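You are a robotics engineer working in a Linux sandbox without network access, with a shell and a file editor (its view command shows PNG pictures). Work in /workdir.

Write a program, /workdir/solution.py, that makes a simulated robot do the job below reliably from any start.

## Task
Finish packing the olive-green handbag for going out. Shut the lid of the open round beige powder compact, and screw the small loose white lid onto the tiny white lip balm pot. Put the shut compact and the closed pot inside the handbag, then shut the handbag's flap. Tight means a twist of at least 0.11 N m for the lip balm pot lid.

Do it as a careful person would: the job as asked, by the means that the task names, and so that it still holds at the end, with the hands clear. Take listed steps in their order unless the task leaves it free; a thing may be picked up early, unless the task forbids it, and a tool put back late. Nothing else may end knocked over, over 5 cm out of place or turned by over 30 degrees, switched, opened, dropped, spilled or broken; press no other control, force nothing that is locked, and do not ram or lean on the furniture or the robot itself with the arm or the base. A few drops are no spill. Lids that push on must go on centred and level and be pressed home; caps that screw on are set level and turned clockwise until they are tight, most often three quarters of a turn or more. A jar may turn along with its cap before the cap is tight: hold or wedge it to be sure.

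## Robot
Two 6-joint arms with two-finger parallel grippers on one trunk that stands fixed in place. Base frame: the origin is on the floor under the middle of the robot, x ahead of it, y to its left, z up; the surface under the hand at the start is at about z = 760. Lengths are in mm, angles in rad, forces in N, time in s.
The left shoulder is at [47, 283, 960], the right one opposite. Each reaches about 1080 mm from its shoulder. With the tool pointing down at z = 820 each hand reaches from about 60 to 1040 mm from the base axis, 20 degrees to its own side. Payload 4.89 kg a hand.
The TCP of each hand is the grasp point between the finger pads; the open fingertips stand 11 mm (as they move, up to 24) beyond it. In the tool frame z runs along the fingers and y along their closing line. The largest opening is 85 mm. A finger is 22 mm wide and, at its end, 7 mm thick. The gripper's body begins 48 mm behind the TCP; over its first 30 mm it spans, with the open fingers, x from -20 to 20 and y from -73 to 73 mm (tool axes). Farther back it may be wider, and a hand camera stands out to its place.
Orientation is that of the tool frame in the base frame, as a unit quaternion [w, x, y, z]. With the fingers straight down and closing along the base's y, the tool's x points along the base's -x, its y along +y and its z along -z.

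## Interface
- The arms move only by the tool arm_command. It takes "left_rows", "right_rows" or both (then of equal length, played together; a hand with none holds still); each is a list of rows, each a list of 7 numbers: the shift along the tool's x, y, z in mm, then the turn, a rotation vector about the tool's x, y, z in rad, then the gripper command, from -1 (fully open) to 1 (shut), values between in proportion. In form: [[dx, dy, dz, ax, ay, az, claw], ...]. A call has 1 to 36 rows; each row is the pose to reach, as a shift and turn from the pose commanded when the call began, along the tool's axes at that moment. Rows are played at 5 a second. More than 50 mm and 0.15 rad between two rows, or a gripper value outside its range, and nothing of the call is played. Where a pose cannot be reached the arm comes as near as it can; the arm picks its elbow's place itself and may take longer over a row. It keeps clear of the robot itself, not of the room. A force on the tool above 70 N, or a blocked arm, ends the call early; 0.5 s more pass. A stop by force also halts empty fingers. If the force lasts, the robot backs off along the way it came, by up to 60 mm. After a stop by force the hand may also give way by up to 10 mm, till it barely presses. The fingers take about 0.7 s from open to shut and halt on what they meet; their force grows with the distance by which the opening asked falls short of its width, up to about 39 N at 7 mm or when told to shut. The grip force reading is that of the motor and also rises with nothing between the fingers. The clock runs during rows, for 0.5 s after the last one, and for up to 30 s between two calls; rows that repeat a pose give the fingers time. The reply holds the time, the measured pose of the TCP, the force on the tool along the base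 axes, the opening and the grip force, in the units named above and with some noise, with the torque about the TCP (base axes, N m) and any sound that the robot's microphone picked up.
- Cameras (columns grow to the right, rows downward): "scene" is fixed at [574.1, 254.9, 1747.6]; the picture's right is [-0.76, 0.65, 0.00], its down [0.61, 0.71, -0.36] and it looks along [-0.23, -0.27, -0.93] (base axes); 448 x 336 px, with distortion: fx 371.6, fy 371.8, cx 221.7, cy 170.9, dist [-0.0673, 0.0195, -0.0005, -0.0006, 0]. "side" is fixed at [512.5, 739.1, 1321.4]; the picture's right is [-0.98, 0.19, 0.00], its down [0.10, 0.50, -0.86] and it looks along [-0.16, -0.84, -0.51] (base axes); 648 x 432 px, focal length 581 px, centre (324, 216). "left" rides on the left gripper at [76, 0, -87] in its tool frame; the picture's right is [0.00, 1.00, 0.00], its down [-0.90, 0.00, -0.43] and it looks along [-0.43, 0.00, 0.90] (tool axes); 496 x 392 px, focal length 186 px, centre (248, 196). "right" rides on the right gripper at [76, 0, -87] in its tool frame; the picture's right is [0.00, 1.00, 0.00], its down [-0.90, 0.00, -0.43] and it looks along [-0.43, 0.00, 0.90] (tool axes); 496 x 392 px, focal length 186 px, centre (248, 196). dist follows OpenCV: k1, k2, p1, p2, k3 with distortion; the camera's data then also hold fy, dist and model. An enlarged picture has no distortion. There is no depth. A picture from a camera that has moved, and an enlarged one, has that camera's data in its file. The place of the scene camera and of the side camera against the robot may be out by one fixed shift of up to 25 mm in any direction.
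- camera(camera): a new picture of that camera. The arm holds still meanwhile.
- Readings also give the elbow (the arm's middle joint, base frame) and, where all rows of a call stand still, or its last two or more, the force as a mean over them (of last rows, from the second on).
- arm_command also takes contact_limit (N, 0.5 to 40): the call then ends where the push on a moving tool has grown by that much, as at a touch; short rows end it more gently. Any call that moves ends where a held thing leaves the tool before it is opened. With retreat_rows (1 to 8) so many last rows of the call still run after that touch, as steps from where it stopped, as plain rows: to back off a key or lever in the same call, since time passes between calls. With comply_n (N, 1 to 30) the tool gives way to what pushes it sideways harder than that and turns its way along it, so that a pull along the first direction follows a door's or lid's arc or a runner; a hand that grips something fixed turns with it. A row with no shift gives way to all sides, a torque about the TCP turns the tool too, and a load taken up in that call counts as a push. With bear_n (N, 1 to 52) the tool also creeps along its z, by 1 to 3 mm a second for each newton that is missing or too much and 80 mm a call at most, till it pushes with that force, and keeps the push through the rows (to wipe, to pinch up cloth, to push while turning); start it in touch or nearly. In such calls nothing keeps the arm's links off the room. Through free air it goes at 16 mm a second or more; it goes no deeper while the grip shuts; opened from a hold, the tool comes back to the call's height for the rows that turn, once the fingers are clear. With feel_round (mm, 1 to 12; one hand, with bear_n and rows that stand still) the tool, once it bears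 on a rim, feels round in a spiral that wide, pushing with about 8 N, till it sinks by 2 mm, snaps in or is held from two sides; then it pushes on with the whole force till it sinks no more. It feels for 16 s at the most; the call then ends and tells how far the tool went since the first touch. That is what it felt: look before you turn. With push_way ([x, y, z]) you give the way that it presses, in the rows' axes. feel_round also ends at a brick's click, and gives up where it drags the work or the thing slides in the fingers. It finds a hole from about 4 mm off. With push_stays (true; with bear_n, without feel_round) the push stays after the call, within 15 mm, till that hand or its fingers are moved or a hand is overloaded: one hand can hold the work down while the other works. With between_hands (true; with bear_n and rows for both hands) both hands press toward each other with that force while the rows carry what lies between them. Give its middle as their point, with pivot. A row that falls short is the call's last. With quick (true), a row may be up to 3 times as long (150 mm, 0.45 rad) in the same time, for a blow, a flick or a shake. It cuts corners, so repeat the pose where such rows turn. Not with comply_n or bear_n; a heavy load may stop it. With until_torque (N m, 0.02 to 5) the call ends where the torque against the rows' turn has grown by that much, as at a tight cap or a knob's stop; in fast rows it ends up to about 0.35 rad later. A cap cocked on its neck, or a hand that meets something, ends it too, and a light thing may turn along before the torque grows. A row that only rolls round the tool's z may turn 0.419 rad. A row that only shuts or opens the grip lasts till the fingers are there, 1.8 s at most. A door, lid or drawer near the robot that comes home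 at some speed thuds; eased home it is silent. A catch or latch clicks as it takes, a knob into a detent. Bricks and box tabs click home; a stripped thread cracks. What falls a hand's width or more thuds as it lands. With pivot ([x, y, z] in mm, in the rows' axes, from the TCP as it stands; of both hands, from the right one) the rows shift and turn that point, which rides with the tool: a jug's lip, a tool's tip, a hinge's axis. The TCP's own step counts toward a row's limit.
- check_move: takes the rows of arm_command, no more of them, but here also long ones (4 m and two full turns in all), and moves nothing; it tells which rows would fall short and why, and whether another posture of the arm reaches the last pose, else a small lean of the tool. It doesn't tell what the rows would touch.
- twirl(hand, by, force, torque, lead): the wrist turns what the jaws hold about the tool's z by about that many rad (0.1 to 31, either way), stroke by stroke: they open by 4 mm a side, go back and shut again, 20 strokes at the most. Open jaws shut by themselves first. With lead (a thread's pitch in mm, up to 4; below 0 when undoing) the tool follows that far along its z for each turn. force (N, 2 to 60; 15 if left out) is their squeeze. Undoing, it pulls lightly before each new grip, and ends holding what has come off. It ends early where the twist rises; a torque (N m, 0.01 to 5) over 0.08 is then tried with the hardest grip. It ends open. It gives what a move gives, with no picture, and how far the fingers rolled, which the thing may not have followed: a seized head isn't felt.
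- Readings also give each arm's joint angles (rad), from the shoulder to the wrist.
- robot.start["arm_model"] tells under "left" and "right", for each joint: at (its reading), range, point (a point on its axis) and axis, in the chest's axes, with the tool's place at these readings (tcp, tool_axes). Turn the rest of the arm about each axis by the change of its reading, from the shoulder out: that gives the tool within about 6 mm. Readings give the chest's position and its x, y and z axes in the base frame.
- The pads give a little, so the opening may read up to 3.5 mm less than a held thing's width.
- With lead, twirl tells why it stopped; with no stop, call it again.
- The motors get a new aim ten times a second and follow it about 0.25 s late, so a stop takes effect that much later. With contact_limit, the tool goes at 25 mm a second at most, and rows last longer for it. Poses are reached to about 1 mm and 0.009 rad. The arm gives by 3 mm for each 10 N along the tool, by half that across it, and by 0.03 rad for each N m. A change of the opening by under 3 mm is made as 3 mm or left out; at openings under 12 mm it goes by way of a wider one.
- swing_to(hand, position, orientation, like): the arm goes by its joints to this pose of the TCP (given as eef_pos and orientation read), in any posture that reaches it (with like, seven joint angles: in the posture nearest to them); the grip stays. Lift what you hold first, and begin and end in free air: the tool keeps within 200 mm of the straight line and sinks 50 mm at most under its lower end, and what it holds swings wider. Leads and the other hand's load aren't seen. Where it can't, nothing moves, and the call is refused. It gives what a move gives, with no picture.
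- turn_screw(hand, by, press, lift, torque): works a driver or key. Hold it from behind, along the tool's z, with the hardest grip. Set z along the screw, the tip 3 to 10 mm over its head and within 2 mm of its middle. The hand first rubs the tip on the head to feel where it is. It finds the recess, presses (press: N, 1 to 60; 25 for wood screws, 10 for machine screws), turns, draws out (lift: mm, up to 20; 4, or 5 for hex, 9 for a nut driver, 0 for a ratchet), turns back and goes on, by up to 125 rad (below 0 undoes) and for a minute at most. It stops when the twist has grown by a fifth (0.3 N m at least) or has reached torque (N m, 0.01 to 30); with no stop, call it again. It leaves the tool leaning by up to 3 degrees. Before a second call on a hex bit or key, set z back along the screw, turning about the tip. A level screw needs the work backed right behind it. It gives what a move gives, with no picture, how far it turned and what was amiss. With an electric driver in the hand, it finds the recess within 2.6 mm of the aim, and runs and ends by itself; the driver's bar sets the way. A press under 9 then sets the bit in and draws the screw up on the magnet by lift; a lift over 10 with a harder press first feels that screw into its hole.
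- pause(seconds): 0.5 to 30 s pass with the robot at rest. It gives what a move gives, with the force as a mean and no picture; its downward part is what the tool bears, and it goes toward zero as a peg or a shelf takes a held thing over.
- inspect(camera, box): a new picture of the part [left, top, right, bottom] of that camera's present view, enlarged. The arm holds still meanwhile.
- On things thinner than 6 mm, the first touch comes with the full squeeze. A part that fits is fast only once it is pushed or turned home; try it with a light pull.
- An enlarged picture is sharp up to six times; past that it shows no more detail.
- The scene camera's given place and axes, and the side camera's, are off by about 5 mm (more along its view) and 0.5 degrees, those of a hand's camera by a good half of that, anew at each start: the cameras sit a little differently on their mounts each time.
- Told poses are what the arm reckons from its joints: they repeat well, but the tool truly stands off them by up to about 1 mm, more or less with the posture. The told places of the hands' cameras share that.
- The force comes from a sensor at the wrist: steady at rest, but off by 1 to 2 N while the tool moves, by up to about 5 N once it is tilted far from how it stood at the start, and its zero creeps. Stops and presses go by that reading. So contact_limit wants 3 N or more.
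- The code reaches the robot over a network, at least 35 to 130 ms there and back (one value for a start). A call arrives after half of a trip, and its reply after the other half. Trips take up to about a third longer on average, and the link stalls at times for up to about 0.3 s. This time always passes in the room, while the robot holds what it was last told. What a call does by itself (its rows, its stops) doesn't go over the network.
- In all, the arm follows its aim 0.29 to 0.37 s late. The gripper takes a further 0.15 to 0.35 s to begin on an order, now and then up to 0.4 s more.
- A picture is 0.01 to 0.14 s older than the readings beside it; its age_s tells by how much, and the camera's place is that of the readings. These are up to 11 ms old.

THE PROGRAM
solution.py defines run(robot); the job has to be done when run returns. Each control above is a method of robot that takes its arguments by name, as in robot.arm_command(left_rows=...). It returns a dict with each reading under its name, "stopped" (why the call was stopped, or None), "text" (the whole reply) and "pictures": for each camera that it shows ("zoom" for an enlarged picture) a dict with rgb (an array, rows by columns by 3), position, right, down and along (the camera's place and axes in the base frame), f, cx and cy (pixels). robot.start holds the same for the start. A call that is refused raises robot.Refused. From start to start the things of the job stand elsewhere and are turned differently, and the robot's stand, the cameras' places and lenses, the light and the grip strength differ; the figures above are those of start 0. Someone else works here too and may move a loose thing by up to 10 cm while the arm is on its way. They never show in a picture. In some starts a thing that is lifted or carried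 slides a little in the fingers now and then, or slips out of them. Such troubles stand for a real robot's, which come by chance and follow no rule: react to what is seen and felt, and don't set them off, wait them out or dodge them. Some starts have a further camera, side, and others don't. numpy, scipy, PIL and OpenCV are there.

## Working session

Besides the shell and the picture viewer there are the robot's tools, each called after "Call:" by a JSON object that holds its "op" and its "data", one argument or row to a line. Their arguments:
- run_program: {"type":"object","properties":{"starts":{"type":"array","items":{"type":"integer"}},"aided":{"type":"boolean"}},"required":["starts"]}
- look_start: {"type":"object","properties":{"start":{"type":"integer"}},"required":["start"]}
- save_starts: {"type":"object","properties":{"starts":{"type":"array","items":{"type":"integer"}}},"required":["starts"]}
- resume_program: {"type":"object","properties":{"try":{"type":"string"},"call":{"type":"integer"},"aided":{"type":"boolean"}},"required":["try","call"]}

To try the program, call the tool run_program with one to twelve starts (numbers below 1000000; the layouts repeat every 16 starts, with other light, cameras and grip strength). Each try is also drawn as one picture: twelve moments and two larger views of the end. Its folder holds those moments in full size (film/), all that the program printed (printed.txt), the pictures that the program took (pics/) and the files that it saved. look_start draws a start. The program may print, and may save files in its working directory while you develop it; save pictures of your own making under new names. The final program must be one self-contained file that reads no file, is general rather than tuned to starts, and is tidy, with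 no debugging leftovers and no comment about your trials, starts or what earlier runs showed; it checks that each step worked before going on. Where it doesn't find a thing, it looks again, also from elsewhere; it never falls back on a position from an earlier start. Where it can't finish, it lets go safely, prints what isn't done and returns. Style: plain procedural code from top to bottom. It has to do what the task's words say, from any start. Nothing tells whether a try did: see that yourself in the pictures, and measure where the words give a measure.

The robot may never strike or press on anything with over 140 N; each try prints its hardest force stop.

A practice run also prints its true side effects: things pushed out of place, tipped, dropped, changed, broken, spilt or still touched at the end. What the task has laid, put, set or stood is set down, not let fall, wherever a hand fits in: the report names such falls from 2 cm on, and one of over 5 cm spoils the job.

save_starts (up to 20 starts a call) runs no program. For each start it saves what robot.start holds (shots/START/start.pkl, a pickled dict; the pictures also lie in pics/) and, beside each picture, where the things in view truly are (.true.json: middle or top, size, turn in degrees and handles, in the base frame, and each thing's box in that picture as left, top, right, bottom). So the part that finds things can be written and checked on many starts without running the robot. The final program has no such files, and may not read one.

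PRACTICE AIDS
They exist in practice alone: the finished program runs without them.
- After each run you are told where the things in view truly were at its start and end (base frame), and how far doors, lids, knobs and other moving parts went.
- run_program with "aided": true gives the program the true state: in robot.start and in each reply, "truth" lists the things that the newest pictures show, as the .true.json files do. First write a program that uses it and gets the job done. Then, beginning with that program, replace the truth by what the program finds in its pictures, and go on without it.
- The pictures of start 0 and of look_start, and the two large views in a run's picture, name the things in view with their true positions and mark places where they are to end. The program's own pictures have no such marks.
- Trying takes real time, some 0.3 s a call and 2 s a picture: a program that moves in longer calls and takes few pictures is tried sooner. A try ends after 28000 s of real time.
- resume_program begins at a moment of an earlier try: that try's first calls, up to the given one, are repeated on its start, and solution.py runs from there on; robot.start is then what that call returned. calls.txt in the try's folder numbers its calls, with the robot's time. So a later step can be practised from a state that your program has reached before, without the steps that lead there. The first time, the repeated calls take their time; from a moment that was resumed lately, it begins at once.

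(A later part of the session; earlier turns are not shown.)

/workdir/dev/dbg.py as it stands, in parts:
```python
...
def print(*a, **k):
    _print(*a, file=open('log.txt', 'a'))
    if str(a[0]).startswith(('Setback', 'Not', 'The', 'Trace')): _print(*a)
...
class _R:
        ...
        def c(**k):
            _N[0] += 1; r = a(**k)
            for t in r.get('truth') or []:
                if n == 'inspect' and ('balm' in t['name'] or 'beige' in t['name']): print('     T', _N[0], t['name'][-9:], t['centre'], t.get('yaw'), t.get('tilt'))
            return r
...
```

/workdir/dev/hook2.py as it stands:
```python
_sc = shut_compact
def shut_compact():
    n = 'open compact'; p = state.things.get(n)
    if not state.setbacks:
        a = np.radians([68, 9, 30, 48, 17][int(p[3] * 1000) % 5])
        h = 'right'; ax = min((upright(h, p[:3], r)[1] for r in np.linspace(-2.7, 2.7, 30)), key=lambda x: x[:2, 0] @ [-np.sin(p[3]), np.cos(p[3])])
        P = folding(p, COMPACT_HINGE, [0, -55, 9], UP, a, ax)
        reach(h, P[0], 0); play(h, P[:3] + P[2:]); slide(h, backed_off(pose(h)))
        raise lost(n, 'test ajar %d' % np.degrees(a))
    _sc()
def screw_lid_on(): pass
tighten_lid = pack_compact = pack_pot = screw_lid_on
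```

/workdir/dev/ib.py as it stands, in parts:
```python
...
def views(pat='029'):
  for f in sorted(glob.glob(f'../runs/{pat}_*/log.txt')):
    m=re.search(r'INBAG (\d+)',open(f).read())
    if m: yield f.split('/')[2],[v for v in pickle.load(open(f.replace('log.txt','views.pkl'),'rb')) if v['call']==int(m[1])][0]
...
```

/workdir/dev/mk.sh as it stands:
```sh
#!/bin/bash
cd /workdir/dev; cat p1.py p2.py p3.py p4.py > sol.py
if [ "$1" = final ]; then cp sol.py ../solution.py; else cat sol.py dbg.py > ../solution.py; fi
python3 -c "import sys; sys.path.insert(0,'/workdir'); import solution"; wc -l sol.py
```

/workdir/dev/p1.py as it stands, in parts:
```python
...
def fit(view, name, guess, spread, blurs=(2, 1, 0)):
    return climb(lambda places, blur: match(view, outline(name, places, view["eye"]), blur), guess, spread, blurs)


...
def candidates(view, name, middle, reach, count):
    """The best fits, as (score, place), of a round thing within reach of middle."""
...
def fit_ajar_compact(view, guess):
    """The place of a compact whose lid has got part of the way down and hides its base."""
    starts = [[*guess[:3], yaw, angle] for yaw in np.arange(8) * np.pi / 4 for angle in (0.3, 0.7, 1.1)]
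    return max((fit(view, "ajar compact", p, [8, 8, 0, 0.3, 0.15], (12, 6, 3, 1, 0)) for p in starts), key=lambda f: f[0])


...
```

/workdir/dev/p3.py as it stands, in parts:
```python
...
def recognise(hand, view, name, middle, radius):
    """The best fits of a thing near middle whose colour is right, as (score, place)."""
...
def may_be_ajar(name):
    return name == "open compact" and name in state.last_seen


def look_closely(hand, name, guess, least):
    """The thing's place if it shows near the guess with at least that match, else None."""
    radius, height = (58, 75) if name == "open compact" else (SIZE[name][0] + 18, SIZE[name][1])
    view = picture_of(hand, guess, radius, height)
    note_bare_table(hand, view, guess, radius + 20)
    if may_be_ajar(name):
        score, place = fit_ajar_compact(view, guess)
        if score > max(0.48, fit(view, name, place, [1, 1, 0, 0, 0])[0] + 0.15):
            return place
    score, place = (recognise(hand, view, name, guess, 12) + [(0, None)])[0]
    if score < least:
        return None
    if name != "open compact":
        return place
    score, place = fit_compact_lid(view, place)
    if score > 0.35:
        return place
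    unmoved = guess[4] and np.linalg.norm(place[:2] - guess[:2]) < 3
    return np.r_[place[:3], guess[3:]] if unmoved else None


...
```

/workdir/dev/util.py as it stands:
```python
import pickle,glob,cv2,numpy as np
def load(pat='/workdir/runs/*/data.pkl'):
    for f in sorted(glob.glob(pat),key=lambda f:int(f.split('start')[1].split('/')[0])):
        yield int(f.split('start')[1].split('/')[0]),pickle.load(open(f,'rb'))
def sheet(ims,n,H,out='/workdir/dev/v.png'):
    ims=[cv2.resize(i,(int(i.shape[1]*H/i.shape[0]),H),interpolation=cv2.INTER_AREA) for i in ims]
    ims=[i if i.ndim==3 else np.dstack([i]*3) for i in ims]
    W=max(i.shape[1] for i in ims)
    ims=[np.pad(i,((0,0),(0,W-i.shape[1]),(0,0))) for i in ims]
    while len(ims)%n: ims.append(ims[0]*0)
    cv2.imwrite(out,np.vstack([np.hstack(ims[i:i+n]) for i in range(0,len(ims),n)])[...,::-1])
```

```bash
cd /workdir/dev; cat dbg.py; sed -n '/===== shut_compact/,$p' ../runs/035_start68/log.txt | sed -E "s/ +/ /g" | cut -c1-200 | head -70; cat vw.py
```

```text
# ======== DEBUG
import time as _t, traceback as _tb, pickle as _pk
np.set_printoptions(precision=1, suppress=True, linewidth=200)
_print = print
def print(*a, **k):
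    _print(*a, file=open('log.txt', 'a'))
    if str(a[0]).startswith(('Setback', 'Not', 'The', 'Trace')): _print(*a)
def _f(x):
    if isinstance(x, np.ndarray):
        if x.shape == (3, 3): return 'R(yaw%d tilt%d)' % (np.degrees(np.arctan2(-x[1, 0], -x[0, 0])), np.degrees(np.arccos(min(1, -x[2, 2]))))
        if x.shape == (5,): return str(np.r_[x[:3], np.degrees(x[3:])])
        return str(x) if x.size < 10 else 'arr'
    if isinstance(x, (tuple, list)): return '(' + ' '.join(_f(i) for i in x[:5]) + (' ..%d' % len(x) if len(x) > 5 else '') + ')'
    if isinstance(x, dict): return 'view'
    if isinstance(x, float): return '%.2f' % x
    if isinstance(x, SimpleNamespace): return 'load' + _f(x.foot)
    return str(x)[:60]
def _wrap(n, args=True):
    g = globals()[n]
    def w(*a, **k):
        t = _t.process_time(); r = g(*a, **k)
        print('  ', n, _f(a) if args else '', '->', _f(r), '%.1fs' % (_t.process_time() - t), flush=True); return r
    globals()[n] = w
for _n in 'fit_mount fit_bag look_closely plan_packing plan_pick hand_to_turn fit_compact_lid'.split(): _wrap(_n)
_play, _rec, _fit, _po, _co, _run = play, recognise, fit, picture_of, carry_out, run
_N = [0]; _V = []
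def play(hand, poses, opening=None, **o):
    try: return _play(hand, poses, opening, **o)
    finally:
        r = state.reply
        print('#%d t%.0f' % (_N[0], r['clock']), hand[0], len(poses), o or '', _f(pose(hand)), 'F', r[hand + '_contact_force'], 'Mz', r[hand + '_moment'][2], 'o', r[hand + '_opening'], r['stopped'] or '', r.get('heard') or '', flush=True)
def recognise(hand, view, name, middle, radius):
    r = _rec(hand, view, name, middle, radius)
    if radius <= 100: print('     rec', name, _f(r[:1]))
    return r
def fit(view, name, guess, spread, *a):
    r = _fit(view, name, guess, spread, *a)
    if name.startswith('bag') or state.held and name in (state.held.name, 'tipped pot'): print('     fit', name, _f(np.array(guess)), _f(r))
    return r
def picture_of(hand, middle, radius, height=0):
    v = _po(hand, middle, radius, height); _V.append(dict(v, call=_N[0], hand=hand, middle=middle, radius=radius, tint=state.table_tint.get(hand), things=dict(state.things), held=state.held and dict(vars(state.held)))); return v
def carry_out(step):
    print('=====', step.__name__, {k: _f(v) for k, v in state.things.items()}); return _co(step)
class _R:
    def __init__(s, r): s.r = r
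    def __getattr__(s, n):
        a = getattr(s.r, n)
        if n in ('start', 'Refused'): return a
        def c(**k):
            _N[0] += 1; r = a(**k)
            for t in r.get('truth') or []:
                if n == 'inspect' and ('balm' in t['name'] or 'beige' in t['name']): print('     T', _N[0], t['name'][-9:], t['centre'], t.get('yaw'), t.get('tilt'))
            return r
        return c
def run(robot):
    try: _run(_R(robot))
    except Exception: print(_tb.format_exc())
    _pk.dump(_V, open('views.pkl', 'wb')); cv2.imwrite('bare.png', state.bare[::-1, ::-1] * 255)
===== shut_compact {'bag': '[568.9 96.2 760. 50.8 150. ]', 'open compact': '[ 466.2 -195.1 760. 344.7 100. ]', 'pot': '[427.1 -88.4 760. 0. 0. ]', 'lid': '[309.2 -40.4 760. 0. 0. ]'}
#22 t28 r 3 ([ 517.2 -200.6 1199.5] R(yaw0 tilt0)) F [0.0, -0.5, -0.1] Mz 0.03 o 0.0 
#23 t32 r 13 ([ 486.5 -118.8 890.4] R(yaw70 tilt0)) F [-0.2, 0.3, 0.0] Mz 0.03 o 0.0 
#24 t37 r 18 ([ 462.8 -207.3 814.1] R(yaw70 tilt0)) F [0.0, 1.0, 0.3] Mz 0.03 o 0.0 
#25 t39 r 3 ([ 462.6 -207.5 884.6] R(yaw70 tilt0)) F [-0.1, 0.6, 0.1] Mz 0.0 o 0.0 
Setback: test ajar 9
#26 t44 r 18 ([ 451.4 97.3 1198.8] R(yaw-179 tilt0)) F [-0.3, -0.2, -0.7] Mz 0.02 o 0.0 
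 T 27 mpact lid [467.0, -194.0, 782.0] None None
 T 27 balm pot [428.0, -88.0, 771.0] -3.0 0
 fit_bag (view [ 0. -0.]) -> (0.53 [568.6 94.9 760. 51.4 150. ]) 0.3s
 T 28 mpact lid [467.0, -194.0, 782.0] None None
 T 28 balm pot [428.0, -88.0, 771.0] -3.0 0
 fit bag [568.6 94.9 760. 51.4 150. ] (0.58 [567.7 94.8 760. 50.8 150. ])
#29 t47 r 9 ([ 400.4 -157.1 1198.7] R(yaw150 tilt0)) F [0.3, 0.3, 0.6] Mz 0.01 o 0.0 
 T 30 mpact lid [467.0, -194.0, 782.0] None None
 T 30 balm pot [428.0, -88.0, 771.0] -3.0 0
 T 31 mpact lid [467.0, -194.0, 782.0] None None
 T 31 balm pot [428.0, -88.0, 771.0] -3.0 0
 look_closely (right open compact [ 464.7 -195.3 760. 0. 0. ] 0.45) -> [ 464.9 -194.7 760. -14.9 5.1] 0.6s
#32 t52 r 11 ([ 466.4 -179.3 867.7] R(yaw138 tilt0)) F [-0.1, 0.4, 0.1] Mz 0.02 o 0.0 
 T 33 mpact lid [467.0, -194.0, 782.0] None None
 T 33 balm pot [428.0, -88.0, 771.0] -3.0 0
 T 33 m pot lid [310.0, -40.0, 765.0] 90.0 0
 rec open compact ((0.21 [ 453.5 -192.8 760. 0. 0. ]))
 look_closely (right open compact [ 464.9 -194.7 760. -14.9 5.1] 0.34) -> None 0.7s
Setback: the open compact is not where it was
#34 t56 r 14 ([ 462. 132.5 1199.9] R(yaw149 tilt0)) F [0.7, 0.1, -0.1] Mz -0.01 o 0.0 
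 T 35 mpact lid [467.0, -194.0, 782.0] None None
 T 35 balm pot [428.0, -88.0, 771.0] -3.0 0
 fit_bag (view [ 0. -0.]) -> (0.51 [568.1 95.5 760. 51.3 150. ]) 0.2s
 T 36 mpact lid [467.0, -194.0, 782.0] None None
 T 36 balm pot [428.0, -88.0, 771.0] -3.0 0
 fit bag [568.1 95.5 760. 51.3 150. ] (0.56 [567.2 95. 760. 50.8 150. ])
#37 t61 r 12 ([ 465.1 -118.4 1201. ] R(yaw90 tilt0)) F [0.0, 0.2, 0.2] Mz 0.02 o 0.0 
 T 38 mpact lid [467.0, -194.0, 782.0] None None
 T 38 balm pot [428.0, -88.0, 771.0] -3.0 0
 T 39 mpact lid [467.0, -194.0, 782.0] None None
 T 39 balm pot [428.0, -88.0, 771.0] -3.0 0
 look_closely (right open compact [ 464.8 -192.8 760. 0. 0. ] 0.45) -> [ 466.4 -193.7 760. 87. 6. ] 0.7s
#40 t66 r 13 ([ 449.9 -192.7 867.6] R(yaw160 tilt0)) F [-0.5, 0.3, 0.4] Mz 0.04 o 0.0 
 T 41 mpact lid [467.0, -194.0, 782.0] None None
 T 41 balm pot [428.0, -88.0, 771.0] -3.0 0
 T 41 m pot lid [310.0, -40.0, 765.0] 90.0 0
 rec open compact ((0.19 [ 453.7 -194.3 760. 0. 0. ]))
 look_closely (right open compact [ 466.4 -193.7 760. 87. 6. ] 0.34) -> None 0.7s
Setback: the open compact is not where it was
#42 t70 r 13 ([ 461.3 73.4 1199.9] R(yaw-179 tilt0)) F [0.4, -0.2, 0.3] Mz 0.01 o 0.0 
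 T 43 mpact lid [467.0, -194.0, 782.0] None None
 T 43 balm pot [428.0, -88.0, 771.0] -3.0 0
 fit_bag (view [ 0. -0.]) -> (0.52 [568. 95.9 760. 51.3 150. ]) 0.2s
 T 44 mpact lid [467.0, -194.0, 782.0] None None
 T 44 balm pot [428.0, -88.0, 771.0] -3.0 0
 fit bag [568. 95.9 760. 51.3 150. ] (0.62 [567.2 95.1 760. 50.8 150. ])
#45 t74 r 9 ([ 400.3 -154.8 1200.9] R(yaw149 tilt0)) F [0.3, 0.5, 0.3] Mz 0.01 o 0.0 
 T 46 mpact lid [467.0, -194.0, 782.0] None None
 T 46 balm pot [428.0, -88.0, 771.0] -3.0 0
 T 47 mpact lid [467.0, -194.0, 782.0] None None
 T 47 balm pot [428.0, -88.0, 771.0] -3.0 0
 look_closely (right open compact [ 465. -193.8 760. 0. 0. ] 0.45) -> [ 465.9 -194.9 760. -3.7 5.4] 0.7s
#48 t78 r 11 ([ 461.7 -179. 866.8] R(yaw149 tilt0)) F [-0.4, 0.3, 0.5] Mz 0.02 o 0.0 
 T 49 mpact lid [467.0, -194.0, 782.0] None None
 T 49 balm pot [428.0, -88.0, 771.0] -3.0 0
 T 49 m pot lid [310.0, -40.0, 765.0] 90.0 0
 rec open compact ((0.19 [ 453.6 -194.8 760. 0. 0. ]))
 look_closely (right open compact [ 465.9 -194.9 760. -3.7 5.4] 0.34) -> None 0.7s
Setback: the open compact is not where it was
#50 t86 r 31 ([ 342.4 -621.8 1228.9] R(yaw-58 tilt0)) F [0.3, 0.9, 0.0] Mz 0.01 o 0.0 
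#51 t91 l 17 ([ 603. 94.7 1202.6] R(yaw0 tilt0)) F [0.5, -0.2, -0.8] Mz -0.02 o 85.3 
 T 52 mpact lid [467.0, -194.0, 782.0] None None
 T 52 balm pot [428.0, -88.0, 771.0] -3.0 0
# vw.py run ncols height calls...
import sys,pickle,glob
from util import *
import sol as S
V=pickle.load(open(glob.glob('/workdir/runs/'+sys.argv[1]+'/views.pkl')[0],'rb'))
want=set()
for a in sys.argv[4:]:
    lo,_,hi=a.partition('-'); want|=set(range(int(lo),int(hi or lo)+1))
ims=[]
for v in V:
    if v['call'] in want:
        im=v['rgb'].copy(); cv2.putText(im,str(v['call']),(5,25),0,.8,(255,255,0),2); ims.append(im)
sheet(ims,int(sys.argv[2]),int(sys.argv[3]))
```

```bash
cd /workdir/dev; cat aj.py; cat > t.py <<'E'
import pickle, numpy as np, sol as S
np.set_printoptions(precision=2,suppress=True)
V=pickle.load(open('/workdir/runs/035_start68/views.pkl','rb'))
for v in V:
    if v['radius']==58 and v['call']>26:
        s,p=S.fit_ajar_compact(v,v['middle'])
        print(v['call'],round(s,2),p,round(S.fit(v,'open compact',p,[1,1,0,0,0])[0],2), S.fit(v,'shut compact',p,[2,2,0,0,0]))
E
python3 t.py; python3 vw.py 035_start68 3 330 31 33 41
```

```text
import glob,pickle,re,ast
from util import *
import sol as S
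def av():
  for f in sorted(glob.glob('../runs/034_*/log.txt')):
    txt=open(f).read(); V=pickle.load(open(f.replace('log.txt','views.pkl'),'rb'))
    V=[v for v in V if v['things']['open compact'] is not None and v['things']['lid'] is not None and v['things']['pot'] is not None][:16]
    for v in V[1:]: yield f.split('/')[2][-2:],v,v['things']['open compact']
  V=pickle.load(open('../runs/032_start69/views.pkl','rb'))
  for v in [v for v in V if v['call']>30 and np.linalg.norm(v['middle'][:2]-[509,-223])<60][:3]: yield '69',v,np.array([509,-223,760,np.radians(-23),np.radians(46.4)])
if __name__=='__main__':
    D=list(av()); pickle.dump(D,open('aj.pkl','wb'))
    sheet([v['rgb'][30:-30,70:-70] for n,v,t in D if v['radius']==58][:30],10,160)
31 0.7 [ 464.86 -194.75  760.      6.02    0.11] 0.22 (0.4953544131822227, array([ 464.84, -193.9 ,  760.  ,    6.02,    0.11]))
33 0.43 [ 466.14 -193.57  760.      1.15   -0.04] 0.19 (0.43352299544417655, array([ 464.14, -193.66,  760.  ,    1.15,   -0.04]))
39 0.7 [ 465.07 -193.12  760.      4.04    0.12] 0.22 (0.5066093109003894, array([ 465.61, -193.77,  760.  ,    4.04,    0.12]))
41 0.42 [ 466.77 -195.02  760.      1.23    0.07] 0.17 (0.49843115032365143, array([ 463.87, -194.36,  760.  ,    1.23,    0.07]))
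47 0.7 [ 466.56 -194.29  760.      1.49    0.1 ] 0.23 (0.5047883638296928, array([ 465.77, -194.13,  760.  ,    1.49,    0.1 ]))
49 0.42 [ 468.43 -196.71  760.      5.94    0.31] 0.17 (0.47485324309823673, array([ 463.84, -194.19,  760.  ,    5.94,    0.31]))
57 0.69 [ 466.52 -194.59  760.      2.02    0.09] 0.22 (0.5161213605784547, array([ 466.78, -196.32,  760.  ,    2.02,    0.09]))
59 0.38 [ 472.3  -197.11  760.      6.28    0.65] 0.19 (0.38241308105358646, array([ 464.35, -197.05,  760.  ,    6.28,    0.65]))
65 0.7 [ 467.2  -194.86  760.      1.11    0.08] 0.22 (0.4738131261081122, array([ 467.89, -195.82,  760.  ,    1.11,    0.08]))
67 0.44 [ 465.2  -194.99  760.      5.43    0.2 ] 0.18 (0.4178634926573442, array([ 465.58, -198.39,  760.  ,    5.43,    0.2 ]))
74 0.69 [ 467.48 -193.86  760.      4.      0.15] 0.22 (0.5372075712247487, array([ 468.22, -194.58,  760.  ,    4.  ,    0.15]))
77 0.47 [ 466.26 -195.46  760.      5.84    0.15] 0.17 (0.4911639462486576, array([ 468.42, -196.54,  760.  ,    5.84,    0.15]))
83 0.7 [ 467.18 -194.21  760.      1.76    0.09] 0.23 (0.46064479154869503, array([ 467.67, -193.36,  760.  ,    1.76,    0.09]))
85 0.42 [ 465.26 -195.23  760.      5.16    0.2 ] 0.15 (0.40708387957291875, array([ 465.09, -197.97,  760.  ,    5.16,    0.2 ]))
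```

View /workdir/dev/v.png

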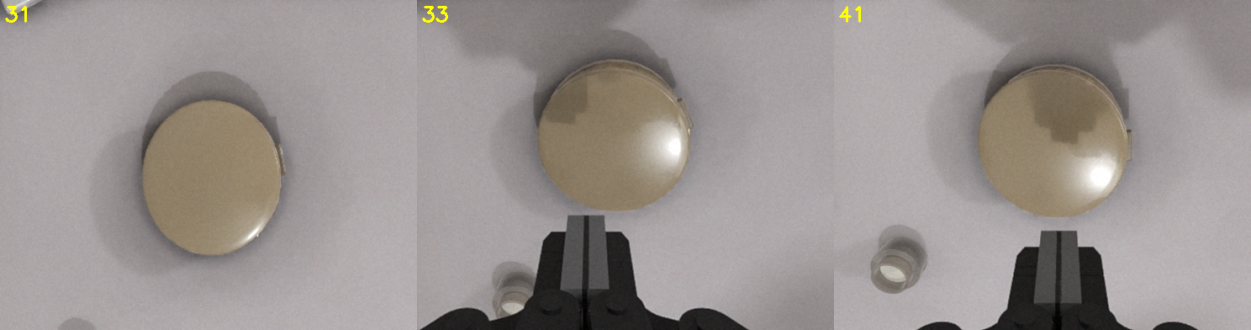

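```bash
cd /workdir/dev; cat > t.py <<'E'
import pickle, glob, numpy as np, sol as S
np.set_printoptions(precision=2,suppress=True)
out=[]
for f in sorted(glob.glob('/workdir/runs/032_*/views.pkl')+glob.glob('/workdir/runs/029_*/views.pkl')):
    V=pickle.load(open(f,'rb'))
    for v in V:
        if v['radius']==58:
            s,p=S.fit_ajar_compact(v,v['middle'])
            r=max(c[0] for c in S.candidates(v,'open compact',v['middle'],12,4))
            out.append('%s/%d %.2f %.2f %.2f a%d'%(f.split('/')[-2][-2:],v['call'],s,S.fit(v,'open compact',p,[1,1,0,0,0])[0],r,np.degrees(p[4])))
print(' | '.join(out))
out=[]
for n,v,t in pickle.load(open('aj.pkl','rb')):
    if v['radius']==58:
        s,p=S.fit_ajar_compact(v,v['middle'])
        r=max(c[0] for c in S.candidates(v,'open compact',v['middle'],12,4))
        out.append('%s/%d %.2f %.2f %.2f a%d t%d'%(n,v['call'],s,S.fit(v,'open compact',p,[1,1,0,0,0])[0],r,np.degrees(p[4]),np.degrees(t[4])))
print(' | '.join(out))
E
python3 t.py
```

```text
39/14 0.53 0.61 0.61 a-2 | 39/24 0.54 0.64 0.64 a-9 | 46/13 0.62 0.82 0.82 a-4 | 46/25 0.41 0.22 0.48 a23 | 46/34 0.62 0.77 0.77 a-10 | 46/37 0.73 0.85 0.85 a-16 | 46/44 0.55 0.73 0.73 a-17 | 46/54 0.47 0.79 0.79 a8 | 46/57 0.63 0.81 0.81 a-16 | 49/16 0.56 0.69 0.69 a-1 | 49/24 0.56 0.68 0.68 a-9 | 50/14 0.71 0.79 0.79 a-11 | 50/24 0.55 0.64 0.64 a-3 | 50/34 0.52 0.62 0.62 a-6 | 50/37 0.54 0.74 0.74 a-1 | 50/44 0.71 0.75 0.75 a-3 | 50/47 0.62 0.76 0.76 a-3 | 51/19 0.50 0.35 0.57 a-11 | 51/24 0.69 0.76 0.76 a-2 | 58/17 0.64 0.79 0.79 a-2 | 58/24 0.61 0.80 0.80 a-2 | 61/17 0.57 0.34 0.80 a13 | 61/24 0.54 0.75 0.75 a-3 | 62/14 0.61 0.76 0.77 a-2 | 62/24 0.41 0.60 0.60 a95 | 62/34 0.44 0.41 0.55 a98 | 62/38 0.55 0.68 0.69 a-11 | 64/20 0.67 0.72 0.72 a-8 | 64/25 0.54 0.68 0.68 a8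 | 65/21 0.57 0.36 0.75 a-1 | 65/24 0.60 0.73 0.73 a-4 | 66/21 0.61 0.73 0.73 a-13 | 66/24 0.59 0.60 0.60 a-2 | 66/34 0.54 0.64 0.64 a-3 | 66/37 0.58 0.76 0.76 a-2 | 67/21 0.51 0.56 0.56 a-12 | 67/24 0.69 0.73 0.73 a-1 | 68/21 0.56 0.37 0.71 a21 | 68/24 0.53 0.66 0.66 a-2 | 69/19 0.72 0.76 0.76 a-5 | 69/25 0.52 0.65 0.65 a-2 | 69/35 0.64 0.35 0.29 a47 | 69/36 0.65 0.35 0.29 a47 | 69/50 0.64 0.30 0.29 a46 | 69/75 0.44 0.22 0.48 a1 | 69/110 0.63 0.28 0.31 a47 | 69/111 0.62 0.29 0.30 a47 | 69/157 0.68 0.37 0.30 a47 | 69/158 0.48 0.36 0.29 a-2 | 69/166 0.65 0.35 0.32 a47 | 69/173 0.61 0.28 0.29 a47 | 69/174 0.61 0.28 0.29 a47 | 69/199 0.42 0.22 0.48 a-1 | 69/221 0.65 0.35 0.31 a47 | 69/222 0.63 0.33 0.31 a47 | 69/260 0.45 0.45 0.45 a-3 | 69/282 0.65 0.33 0.31 a47 | 69/283 0.65 0.32 0.28 a47 | 69/291 0.63 0.32 0.30 a47 | 69/298 0.63 0.22 0.29 a46 | 69/299 0.62 0.28 0.30 a47 | 69/345 0.66 0.37 0.29 a47 | 69/346 0.67 0.36 0.29 a47 | 69/362 0.59 0.27 0.30 a47 | 69/414 0.66 0.37 0.29 a47 | 69/421 0.63 0.22 0.28 a47 | 70/21 0.58 0.81 0.81 a0 | 70/23 0.51 0.63 0.63 a-2 | 70/35 0.73 0.75 0.75 a-4 | 70/38 0.54 0.74 0.74 a-3 | 70/48 0.53 0.72 0.72 a-2 | 70/51 0.58 0.72 0.72 a-2 | 71/20 0.56 0.68 0.68 a-2 | 71/24 0.59 0.78 0.78 a-3 | 72/21 0.47 0.52 0.52 a-3 | 72/24 0.54 0.64 0.64 a-2 | 73/20 0.74 0.79 0.79 a-8 | 73/24 0.54 0.73 0.73 a-11 | 74/21 0.63 0.75 0.75 a-14 | 74/24 0.58 0.71 0.71 a-14 | 75/21 0.49 0.68 0.68 a53 | 75/23 0.58 0.37 0.37 a99 | 75/33 0.60 0.38 0.38 a100 | 75/36 0.56 0.73 0.73 a-2
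68/29 0.56 0.58 0.58 a-9 t78 | 68/31 0.56 0.64 0.64 a-3 t78 | 68/36 0.67 0.39 0.39 a59 t58 | 68/38 0.62 0.38 0.38 a59 t58 | 68/43 0.61 0.29 0.29 a40 t38 | 68/45 0.46 0.30 0.30 a-7 t38 | 68/50 0.52 0.27 0.27 a2 t22 | 68/52 0.54 0.20 0.28 a23 t22 | 68/57 0.61 0.23 0.22 a11 t9 | 68/60 0.57 0.23 0.23 a7 t9 | 71/29 0.73 0.73 0.73 a-11 t78 | 71/31 0.54 0.65 0.65 a7 t78 | 71/36 0.77 0.42 0.42 a57 t58 | 71/38 0.68 0.44 0.44 a57 t58 | 71/43 0.67 0.19 0.32 a37 t38 | 71/45 0.40 0.31 0.31 a-7 t38 | 71/50 0.66 0.23 0.27 a21 t22 | 71/52 0.60 0.23 0.27 a21 t22 | 71/57 0.66 0.28 0.30 a10 t9 | 71/60 0.57 0.28 0.28 a7 t9 | 73/29 0.55 0.54 0.54 a-9 t78 | 73/31 0.63 0.67 0.67 a-11 t78 | 73/36 0.69 0.39 0.39 a59 t58 | 73/38 0.62 0.43 0.43 a59 t58 | 73/43 0.65 0.32 0.31 a38 t38 | 73/45 0.52 0.32 0.32 a38 t38 | 73/50 0.51 0.27 0.25 a5 t22 | 73/52 0.56 0.19 0.29 a21 t22 | 73/57 0.62 0.23 0.24 a11 t9 | 73/60 0.55 0.24 0.24 a6 t9 | 69/35 0.64 0.35 0.29 a47 t46 | 69/36 0.65 0.35 0.29 a47 t46
```

```bash
cd /workdir/dev; cat ed.py; python3 - <<'E'
s=open('p3.py').read()
old='''    if may_be_ajar(name):
        score, place = fit_ajar_compact(view, guess)
        if score > max(0.48, fit(view, name, place, [1, 1, 0, 0, 0])[0] + 0.15):
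            return place
    score, place = (recognise(hand, view, name, guess, 12) + [(0, None)])[0]
'''
new='''    score, place = (recognise(hand, view, name, guess, 12) + [(0, None)])[0]
    if may_be_ajar(name):
        ajar_score, ajar_place = fit_ajar_compact(view, guess)
        if ajar_score > max(least + 0.03, score + 0.15):
            return ajar_place
'''
assert old in s
open('p3.py','w').write(s.replace(old,new))
E
./mk.sh; cat hook2.py >> ../solution.py; sed -i 's/\[68, 9, 30, 48, 17\]\[int(p\[3\] \* 1000) % 5\]/[9, 38, 9, 48, 25][int(p[3] * 1000) % 5]/' ../solution.py
```

```text
def rep(f,a,b,n=1):
    f='/workdir/dev/'+f; s=open(f).read()
    assert s.count(a)>=1,('missing',a[:60]); assert n==0 or s.count(a)==n,('count',s.count(a),a[:60])
    open(f,'w').write(s.replace(a,b))
def fn(f,name,new):
    import re
    f='/workdir/dev/'+f; s=open(f).read(); i=s.index('def '+name+'('); m=re.search(r'\n\n\n',s[i:]); j=i+m.start()+1 if m else len(s)
    open(f,'w').write(s[:i]+new.strip('\n')+'\n'+s[j:] if new else s[:i]+s[j+2:])
1138 sol.py
```

Call:
{"op": "run_program", "data": {
  "starts": [68,65,74,73]
}}

```text
start 68: the program ran to its end; ended at 91 s after 42 calls; force stops 0; side effects: none; picture: runs/036_start68/film.png
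truly, at the start (base frame, mm): beige compact lid middle [479.0, -153.0, 804.0], turned to 100.1 degrees (shut 0.0, open 120.0); lip balm pot middle [428.0, -88.0, 771.0], turned -3.0 degrees; olive handbag top [569.0, 96.0, 766.0], turned 51.0 degrees; powder compact middle [467.0, -195.0, 766.0], turned -15.0 degrees; olive handbag flap middle [490.0, 161.0, 951.0], turned to 150.0 degrees (shut 0.0, open 150.0)
truly, at the end (base frame, mm): beige compact lid middle [466.0, -196.0, 777.0], turned to -0.0 degrees (shut 0.0, open 120.0); lip balm pot middle [428.0, -88.0, 771.0], turned -3.0 degrees; powder compact middle [466.0, -196.0, 766.0], turned -15.0 degrees; olive handbag flap middle [586.0, 82.0, 888.0], turned to -0.0 degrees (shut 0.0, open 150.0)
truly, parts that move: beige compact lid turns from 0 (shut) to 120 (open) degrees: 100.1 at the start, -0 to 100.1 on the way, -0 at the end; olive handbag flap turns from 0 (shut) to 150 (open) degrees: 150 at the start, -0 to 150 on the way, -0 at the end; nude eyeshadow palette lid turns from 0 (shut) to 120 (open) degrees: -0 at the start, -0 to -0 on the way, -0 at the end; binder clip lever turns from 0 (shut) to 41 (open) degrees: -0 at the start, -0 to -0 on the way, -0 at the end; rose eyeshadow palette lid turns from 0 (shut) to 120 (open) degrees: -0 at the start, -0 to -0 on the way, -0 at the end; kitchen scale tare button slides from 0 (shut) to 2 (open) mm: -0 at the start, -0 to -0 on the way, -0 at the end; water spray bottle trigger turns from 0 (shut) to 20 (open) degrees: -0 at the start, -0 to -0 on the way, -0 at the end
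Setback: test ajar 9
The handbag is packed and shut.

start 65: the program ran to its end; ended at 169 s after 113 calls; force stops 0; side effects: none; picture: runs/036_start65/film.png
truly, at the start (base frame, mm): beige compact lid middle [405.0, -445.0, 804.0], turned to 100.1 degrees (shut 0.0, open 120.0); lip balm pot middle [350.0, -224.0, 771.0], turned -94.0 degrees; olive handbag top [490.0, 107.0, 766.0], turned 145.0 degrees; powder compact middle [403.0, -401.0, 766.0], turned -178.0 degrees; olive handbag flap middle [432.0, 23.0, 951.0], turned to 150.0 degrees (shut 0.0, open 150.0); soft handbag middle [631.0, -750.0, 823.0]; olive handbag middle [490.0, 107.0, 830.0], turned 145.0 degrees; makeup brush middle [570.0, -490.0, 776.0], turned 94.0 degrees; makeup brush middle [635.0, -490.0, 776.0], turned 87.0 degrees; lip balm pot lid middle [360.0, -90.0, 765.0], turned 90.0 degrees
truly, at the end (base frame, mm): beige compact lid middle [404.0, -416.0, 800.0], turned to 48.3 degrees (shut 0.0, open 120.0); lip balm pot middle [350.0, -224.0, 771.0], turned -94.0 degrees; olive handbag top [490.0, 107.0, 766.0], turned 145.0 degrees; powder compact middle [403.0, -401.0, 766.0], turned -178.0 degrees; olive handbag flap middle [432.0, 23.0, 951.0], turned to 150.0 degrees (shut 0.0, open 150.0)
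truly, parts that move: beige compact lid turns from 0 (shut) to 120 (open) degrees: 100.1 at the start, 48.3 to 100.1 on the way, 48.3 at the end; olive handbag flap turns from 0 (shut) to 150 (open) degrees: 150 at the start, 150 to 150 on the way, 150 at the end; pink compact lid turns from 0 (shut) to 120 (open) degrees: -0 at the start, -0 to -0 on the way, -0 at the end; nude eyeshadow palette lid turns from 0 (shut) to 120 (open) degrees: -0 at the start, -0 to -0 on the way, -0 at the end
Setback: test ajar 48
Setback: the open compact is not where it was
Setback: the open compact is not where it was
Setback: no hand gets at the open compact
Setback: no hand gets at the open compact
Setback: no hand gets at the open compact
Setback: no hand gets at the open compact
Setback: no hand gets at the open compact
Not done: shutting the compact, screwing the lid on, tightening the lid, packing the compact, packing the pot, shutting the flap

start 74: the program ran to its end; ended at 90 s after 42 calls; force stops 0; side effects: none; picture: runs/036_start74/film.png
truly, at the start (base frame, mm): beige compact lid middle [357.0, -255.0, 804.0], turned to 100.1 degrees (shut 0.0, open 120.0); lip balm pot middle [423.0, -124.0, 771.0], turned 71.0 degrees; olive handbag top [405.0, 50.0, 766.0], turned 33.0 degrees; powder compact middle [362.0, -298.0, 766.0], turned 7.0 degrees; olive handbag flap middle [349.0, 135.0, 951.0], turned to 150.0 degrees (shut 0.0, open 150.0); olive handbag middle [405.0, 50.0, 830.0], turned 33.0 degrees; makeup brush middle [520.0, -490.0, 776.0], turned 94.0 degrees; makeup brush middle [585.0, -490.0, 776.0], turned 87.0 degrees; nude eyeshadow palette lid middle [610.0, -240.0, 771.0], turned to -0.0 degrees (shut 0.0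, open 120.0); thin bangle middle [645.0, -345.0, 762.0], turned 120.0 degrees
truly, at the end (base frame, mm): beige compact lid middle [362.0, -298.0, 777.0], turned to -0.0 degrees (shut 0.0, open 120.0); lip balm pot middle [423.0, -124.0, 771.0], turned 71.0 degrees; olive handbag top [405.0, 50.0, 766.0], turned 33.0 degrees; powder compact middle [362.0, -298.0, 766.0], turned 7.0 degrees; olive handbag flap middle [417.0, 32.0, 888.0], turned to -0.0 degrees (shut 0.0, open 150.0)
truly, parts that move: beige compact lid turns from 0 (shut) to 120 (open) degrees: 100.1 at the start, -0 to 100.1 on the way, -0 at the end; olive handbag flap turns from 0 (shut) to 150 (open) degrees: 150 at the start, -0 to 150 on the way, -0 at the end; nude eyeshadow palette lid turns from 0 (shut) to 120 (open) degrees: -0 at the start, -0 to -0 on the way, -0 at the end; binder clip lever turns from 0 (shut) to 41 (open) degrees: -0 at the start, -0 to -0 on the way, -0 at the end; rose eyeshadow palette lid turns from 0 (shut) to 120 (open) degrees: -0 at the start, -0 to -0 on the way, -0 at the end; pink compact lid turns from 0 (shut) to 120 (open) degrees: -0 at the start, -0 to -0 on the way, -0 at the end; kitchen scale tare button slides from 0 (shut) to 2 (open) mm: -0 at the start, -0 to -0 on the way, -0 at the end
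Setback: test ajar 38
The handbag is packed and shut.

start 73: the program ran to its end; ended at 98 s after 51 calls; force stops 0; side effects: none; picture: runs/036_start73/film.png
truly, at the start (base frame, mm): beige compact lid middle [519.0, -161.0, 804.0], turned to 100.1 degrees (shut 0.0, open 120.0); lip balm pot middle [378.0, -286.0, 771.0], turned 177.0 degrees; powder compact middle [504.0, -202.0, 766.0], turned -20.0 degrees; olive handbag flap middle [674.0, 163.0, 951.0], turned to 150.0 degrees (shut 0.0, open 150.0)
truly, at the end (base frame, mm): beige compact lid middle [504.0, -202.0, 777.0], turned to -0.0 degrees (shut 0.0, open 120.0); lip balm pot middle [378.0, -286.0, 771.0], turned 177.0 degrees; powder compact middle [504.0, -202.0, 766.0], turned -20.0 degrees; olive handbag flap middle [584.0, 77.0, 888.0], turned to -0.0 degrees (shut 0.0, open 150.0)
truly, parts that move: beige compact lid turns from 0 (shut) to 120 (open) degrees: 100.1 at the start, -0 to 100.1 on the way, -0 at the end; olive handbag flap turns from 0 (shut) to 150 (open) degrees: 150 at the start, -0 to 150 on the way, -0 at the end; nude eyeshadow palette lid turns from 0 (shut) to 120 (open) degrees: -0 at the start, -0 to -0 on the way, -0 at the end; binder clip lever turns from 0 (shut) to 41 (open) degrees: -0 at the start, -0 to -0 on the way, -0 at the end; rose eyeshadow palette lid turns from 0 (shut) to 120 (open) degrees: -0 at the start, -0 to -0 on the way, -0 at the end; pink compact lid turns from 0 (shut) to 120 (open) degrees: -0 at the start, -0 to -0 on the way, -0 at the end; water spray bottle trigger turns from 0 (shut) to 20 (open) degrees: -0 at the start, -0 to -0 on the way, -0 at the end; desk fan vanes turns from 0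 (shut) to 180 (open) degrees: -0 at the start, -0 to -0 on the way, -0 at the end
Setback: test ajar 48
The handbag is packed and shut.
```

```bash
cd /workdir/dev; sed -n '/===== shut_compact/,$p' ../runs/036_start65/log.txt | sed -E "s/ +/ /g" | grep -v "bag" | cut -c1-150 | head -44
```

```text
#22 t27 r 3 ([ 517.4 -200.5 1200.9] R(yaw0 tilt0)) F [-0.7, 0.2, 0.3] Mz 0.0 o 0.0 
#23 t31 r 15 ([ 404.7 -479.1 891.4] R(yaw-89 tilt0)) F [0.0, 0.4, 0.3] Mz -0.01 o 0.0 
#24 t36 r 18 ([ 403.5 -415.7 844. ] R(yaw-89 tilt0)) F [0.1, 0.3, 1.0] Mz -0.01 o 0.0 
#25 t38 r 3 ([ 403.2 -415.8 913.3] R(yaw-89 tilt0)) F [-0.1, 0.2, -0.2] Mz -0.02 o 0.0 
Setback: test ajar 48
#26 t42 r 16 ([ 514.1 68.7 1200.5] R(yaw-29 tilt0)) F [-0.7, 0.2, -0.1] Mz 0.01 o 0.0 
#29 t47 r 16 ([ 364.9 -467.1 1199.3] R(yaw-119 tilt0)) F [-0.7, 0.6, -0.2] Mz 0.01 o 0.0 
 rec open compact ((0.36 [ 402.2 -402.2 760. 0. 0. ]))
 look_closely (right open compact [ 401. -411.7 760. 0. 0. ] 0.45) -> None 0.6s
 rec open compact ((0.38 [ 402.2 -402.2 760. 0. 0. ]))
 look_closely (right open compact [ 400. -412.3 760. 0. 0. ] 0.45) -> None 0.6s
#33 t54 r 20 ([ 516.2 -200. 1201.6] R(yaw0 tilt0)) F [-1.4, 0.6, 0.4] Mz 0.0 o 0.0 
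 rec open compact ((0.42 [ 402.6 -401.3 760. 0. 0. ]))
 look_closely (right open compact [ 406.6 -401.7 760. 0. 0. ] 0.45) -> [ 402.7 -401.9 760. 181.5 48. ] 0.6s
#41 t60 r 12 ([ 410.6 -432.8 899.4] R(yaw-31 tilt0)) F [0.4, 0.9, 0.4] Mz 0.01 o 0.0 
 rec open compact ((0.32 [ 402.3 -401.5 760. 0. 0. ]))
 look_closely (right open compact [ 402.7 -401.9 760. 181.5 48. ] 0.34) -> None 0.7s
Setback: the open compact is not where it was
#43 t65 r 12 ([ 340.2 -621.1 1229.9] R(yaw-58 tilt0)) F [-0.2, 1.0, -0.1] Mz 0.0 o 0.0 
#44 t69 l 16 ([ 515. 68.1 1201. ] R(yaw-30 tilt0)) F [-0.2, -0.4, 0.3] Mz 0.0 o 85.0 
#47 t74 l 16 ([ 340. 619.7 1229.7] R(yaw58 tilt0)) F [0.0, -0.2, -0.4] Mz -0.01 o 85.0 
#48 t77 r 11 ([ 478.6 -401.3 1200.6] R(yaw0 tilt0)) F [-0.6, 0.1, 0.7] Mz 0.01 o 0.0 
 rec open compact ((0.28 [ 407. -413.4 760. 0. 0. ]))
 look_closely (right open compact [ 402.9 -412.9 760. 0. 0. ] 0.45) -> None 0.7s
 rec open compact ((0.30 [ 410.3 -412.8 760. 0. 0. ]))
 look_closely (right open compact [ 410.9 -412.8 760. 0. 0. ] 0.45) -> None 0.7s
 rec open compact ((0.36 [ 403.2 -402.2 760. 0. 0. ]))
 look_closely (right open compact [ 409.4 -413.5 760. 0. 0. ] 0.45) -> None 0.6s
 rec open compact ((0.37 [ 403.2 -402.1 760. 0. 0. ]))
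 look_closely (right open compact [ 400. -413.4 760. 0. 0. ] 0.45) -> None 0.6s
#54 t84 r 8 ([ 515.8 -200.3 1199.9] R(yaw0 tilt0)) F [-0.2, 1.2, 1.2] Mz 0.0 o 0.0 
 rec open compact ((0.35 [ 402.7 -399.7 760. 0. 0. ]))
 look_closely (right open compact [ 406.8 -401.7 760. 0. 0. ] 0.45) -> [ 403.3 -402.2 760. 181.8 48.2] 0.6s
#62 t90 r 15 ([ 404. -433.4 900.2] R(yaw-88 tilt0)) F [-0.3, 1.2, 1.4] Mz -0.01 o 0.0 
 rec open compact ((0.29 [ 402.3 -401.4 760. 0. 0. ]))
 look_closely (right open compact [ 403.3 -402.2 760. 181.8 48.2] 0.34) -> None 0.7s
Setback: the open compact is not where it was
#64 t95 r 12 ([ 337.8 -618.5 1229.8] R(yaw-58 tilt0)) F [0.3, 0.7, 0.3] Mz 0.0 o 0.0 
#65 t99 l 15 ([ 517.3 145.5 1198.9] R(yaw30 tilt0)) F [0.3, 0.2, 0.2] Mz -0.01 o 85.0 
#68 t104 l 15 ([ 340. 619.9 1230.9] R(yaw58 tilt0)) F [0.3, 0.4, 0.2] Mz 0.0 o 85.0 
#69 t109 r 19 ([ 441.6 -337.4 1199.7] R(yaw59 tilt0)) F [0.8, -0.6, 0.5] Mz 0.0 o 0.0 
 rec open compact ((0.28 [ 408.9 -412.8 760. 0. 0. ]))
 look_closely (right open compact [ 402.1 -411.8 760. 0. 0. ] 0.45) -> None 0.7s
 rec open compact ((0.36 [ 403.1 -402.3 760. 0. 0. ]))
```

```bash
cd /workdir/dev; sed -n '/#69 t109/,$p' ../runs/036_start65/log.txt | sed -E "s/ +/ /g" | grep -v "bag" | cut -c1-150 | head -24; cat > t.py <<'E'
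import pickle, numpy as np, sol as S
np.set_printoptions(precision=2,suppress=True)
V=pickle.load(open('/workdir/runs/036_start65/views.pkl','rb'))
for v in V:
    if v['radius']==58 and v['call']>26:
        s,p=S.fit_ajar_compact(v,v['middle'])
        print(v['call'],round(s,2),p, round(S.fit(v,'ajar compact',[403,-401.5,760,np.radians(182),np.radians(48.3)],[1,1,0,.02,.02])[0],2))
E
python3 t.py; python3 vw.py 036_start65 4 280 31 40 42 63
```

```text
#69 t109 r 19 ([ 441.6 -337.4 1199.7] R(yaw59 tilt0)) F [0.8, -0.6, 0.5] Mz 0.0 o 0.0 
 rec open compact ((0.28 [ 408.9 -412.8 760. 0. 0. ]))
 look_closely (right open compact [ 402.1 -411.8 760. 0. 0. ] 0.45) -> None 0.7s
 rec open compact ((0.36 [ 403.1 -402.3 760. 0. 0. ]))
 look_closely (right open compact [ 402.8 -407.5 760. 0. 0. ] 0.45) -> None 0.7s
#73 t114 r 12 ([ 511.6 -147.2 1199.6] R(yaw0 tilt0)) F [0.0, 0.1, 0.7] Mz 0.01 o 0.0 
 rec open compact ((0.46 [ 402.4 -403. 760. 0. 0. ]))
 fit_compact_lid (view [ 402.4 -403. 760. 0. 0. ]) -> (0.35 [ 402.4 -403. 760. 350.6 61.6]) 0.1s
 look_closely (right open compact [ 406.6 -403.1 760. 0. 0. ] 0.45) -> None 0.8s
 rec open compact ((0.45 [ 402.5 -403.1 760. 0. 0. ]))
 look_closely (right open compact [ 402.5 -397.9 760. 0. 0. ] 0.45) -> None 0.7s
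 rec open compact ((0.47 [ 402.5 -402.9 760. 0. 0. ]))
 fit_compact_lid (view [ 402.5 -402.9 760. 0. 0. ]) -> (0.35 [ 402.5 -402.9 760. 348.8 63.5]) 0.1s
 look_closely (right open compact [ 403.6 -396. 760. 0. 0. ] 0.45) -> None 0.8s
 rec open compact ((0.47 [ 402.5 -403. 760. 0. 0. ]))
 fit_compact_lid (view [ 402.5 -403. 760. 0. 0. ]) -> (0.35 [ 402.5 -403. 760. 349. 63.3]) 0.1s
 look_closely (right open compact [ 402.8 -396.4 760. 0. 0. ] 0.45) -> None 0.9s
 rec open compact ((0.46 [ 402.5 -403. 760. 0. 0. ]))
 fit_compact_lid (view [ 402.5 -403. 760. 0. 0. ]) -> (0.34 [ 402.5 -403. 760. 349.6 61.3]) 0.1s
 look_closely (right open compact [ 402.6 -397.8 760. 0. 0. ] 0.45) -> None 0.8s
#85 t124 r 8 ([ 373.3 -193.2 1198.9] R(yaw-30 tilt0)) F [0.7, 0.2, 1.0] Mz 0.01 o 0.0 
#88 t128 r 10 ([ 269.6 87.7 1200.1] R(yaw0 tilt0)) F [0.2, -0.2, 0.6] Mz 0.0 o 0.0 
#91 t133 r 16 ([ 583.4 -122.7 1200.2] R(yaw90 tilt0)) F [-0.9, 0.9, 0.4] Mz 0.0 o 0.0 
 rec open compact ((0.26 [552.8 37.6 760. 0. 0. ]))
31 0.42 [ 400.92 -399.11  760.      3.09    0.09] 0.69
32 0.4 [ 400.45 -398.05  760.      3.29    0.23] 0.7
40 0.6 [ 402.7  -401.82  760.      3.17    0.84] 0.6
42 0.44 [ 402.34 -396.76  760.      3.73   -0.34] 0.62
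50 0.41 [ 402.41 -397.51  760.      3.41   -0.22] 0.72
51 0.4 [ 397.71 -406.28  760.      4.08    0.24] 0.71
52 0.4 [ 402.25 -397.47  760.      3.43    0.19] 0.7
53 0.4 [ 402.67 -397.12  760.      3.41    0.25] 0.7
61 0.6 [ 403.28 -402.2   760.      3.17    0.84] 0.6
63 0.42 [ 401.15 -398.41  760.      2.89   -0.06] 0.62
71 0.7 [ 403.06 -402.36  760.      3.16    0.83] 0.71
72 0.41 [ 402.18 -397.37  760.      3.15    0.17] 0.72
80 0.49 [ 402.8  -391.79  760.      3.45    0.19] 0.56
81 0.47 [ 402.75 -397.38  760.      3.19   -0.11] 0.58
82 0.46 [ 402.76 -397.25  760.      3.33   -0.1 ] 0.57
83 0.47 [ 403.1  -391.97  760.      3.35    0.18] 0.56
84 0.46 [ 402.77 -397.11  760.      3.34   -0.1 ] 0.58
94 0.41 [558.33  30.56 760.     7.     1.14] 0.0
95 0.4 [559.65  31.12 760.     0.69   1.14] 0.0
100 0.48 [432.25 154.24 760.     5.68   1.62] 0.0
```

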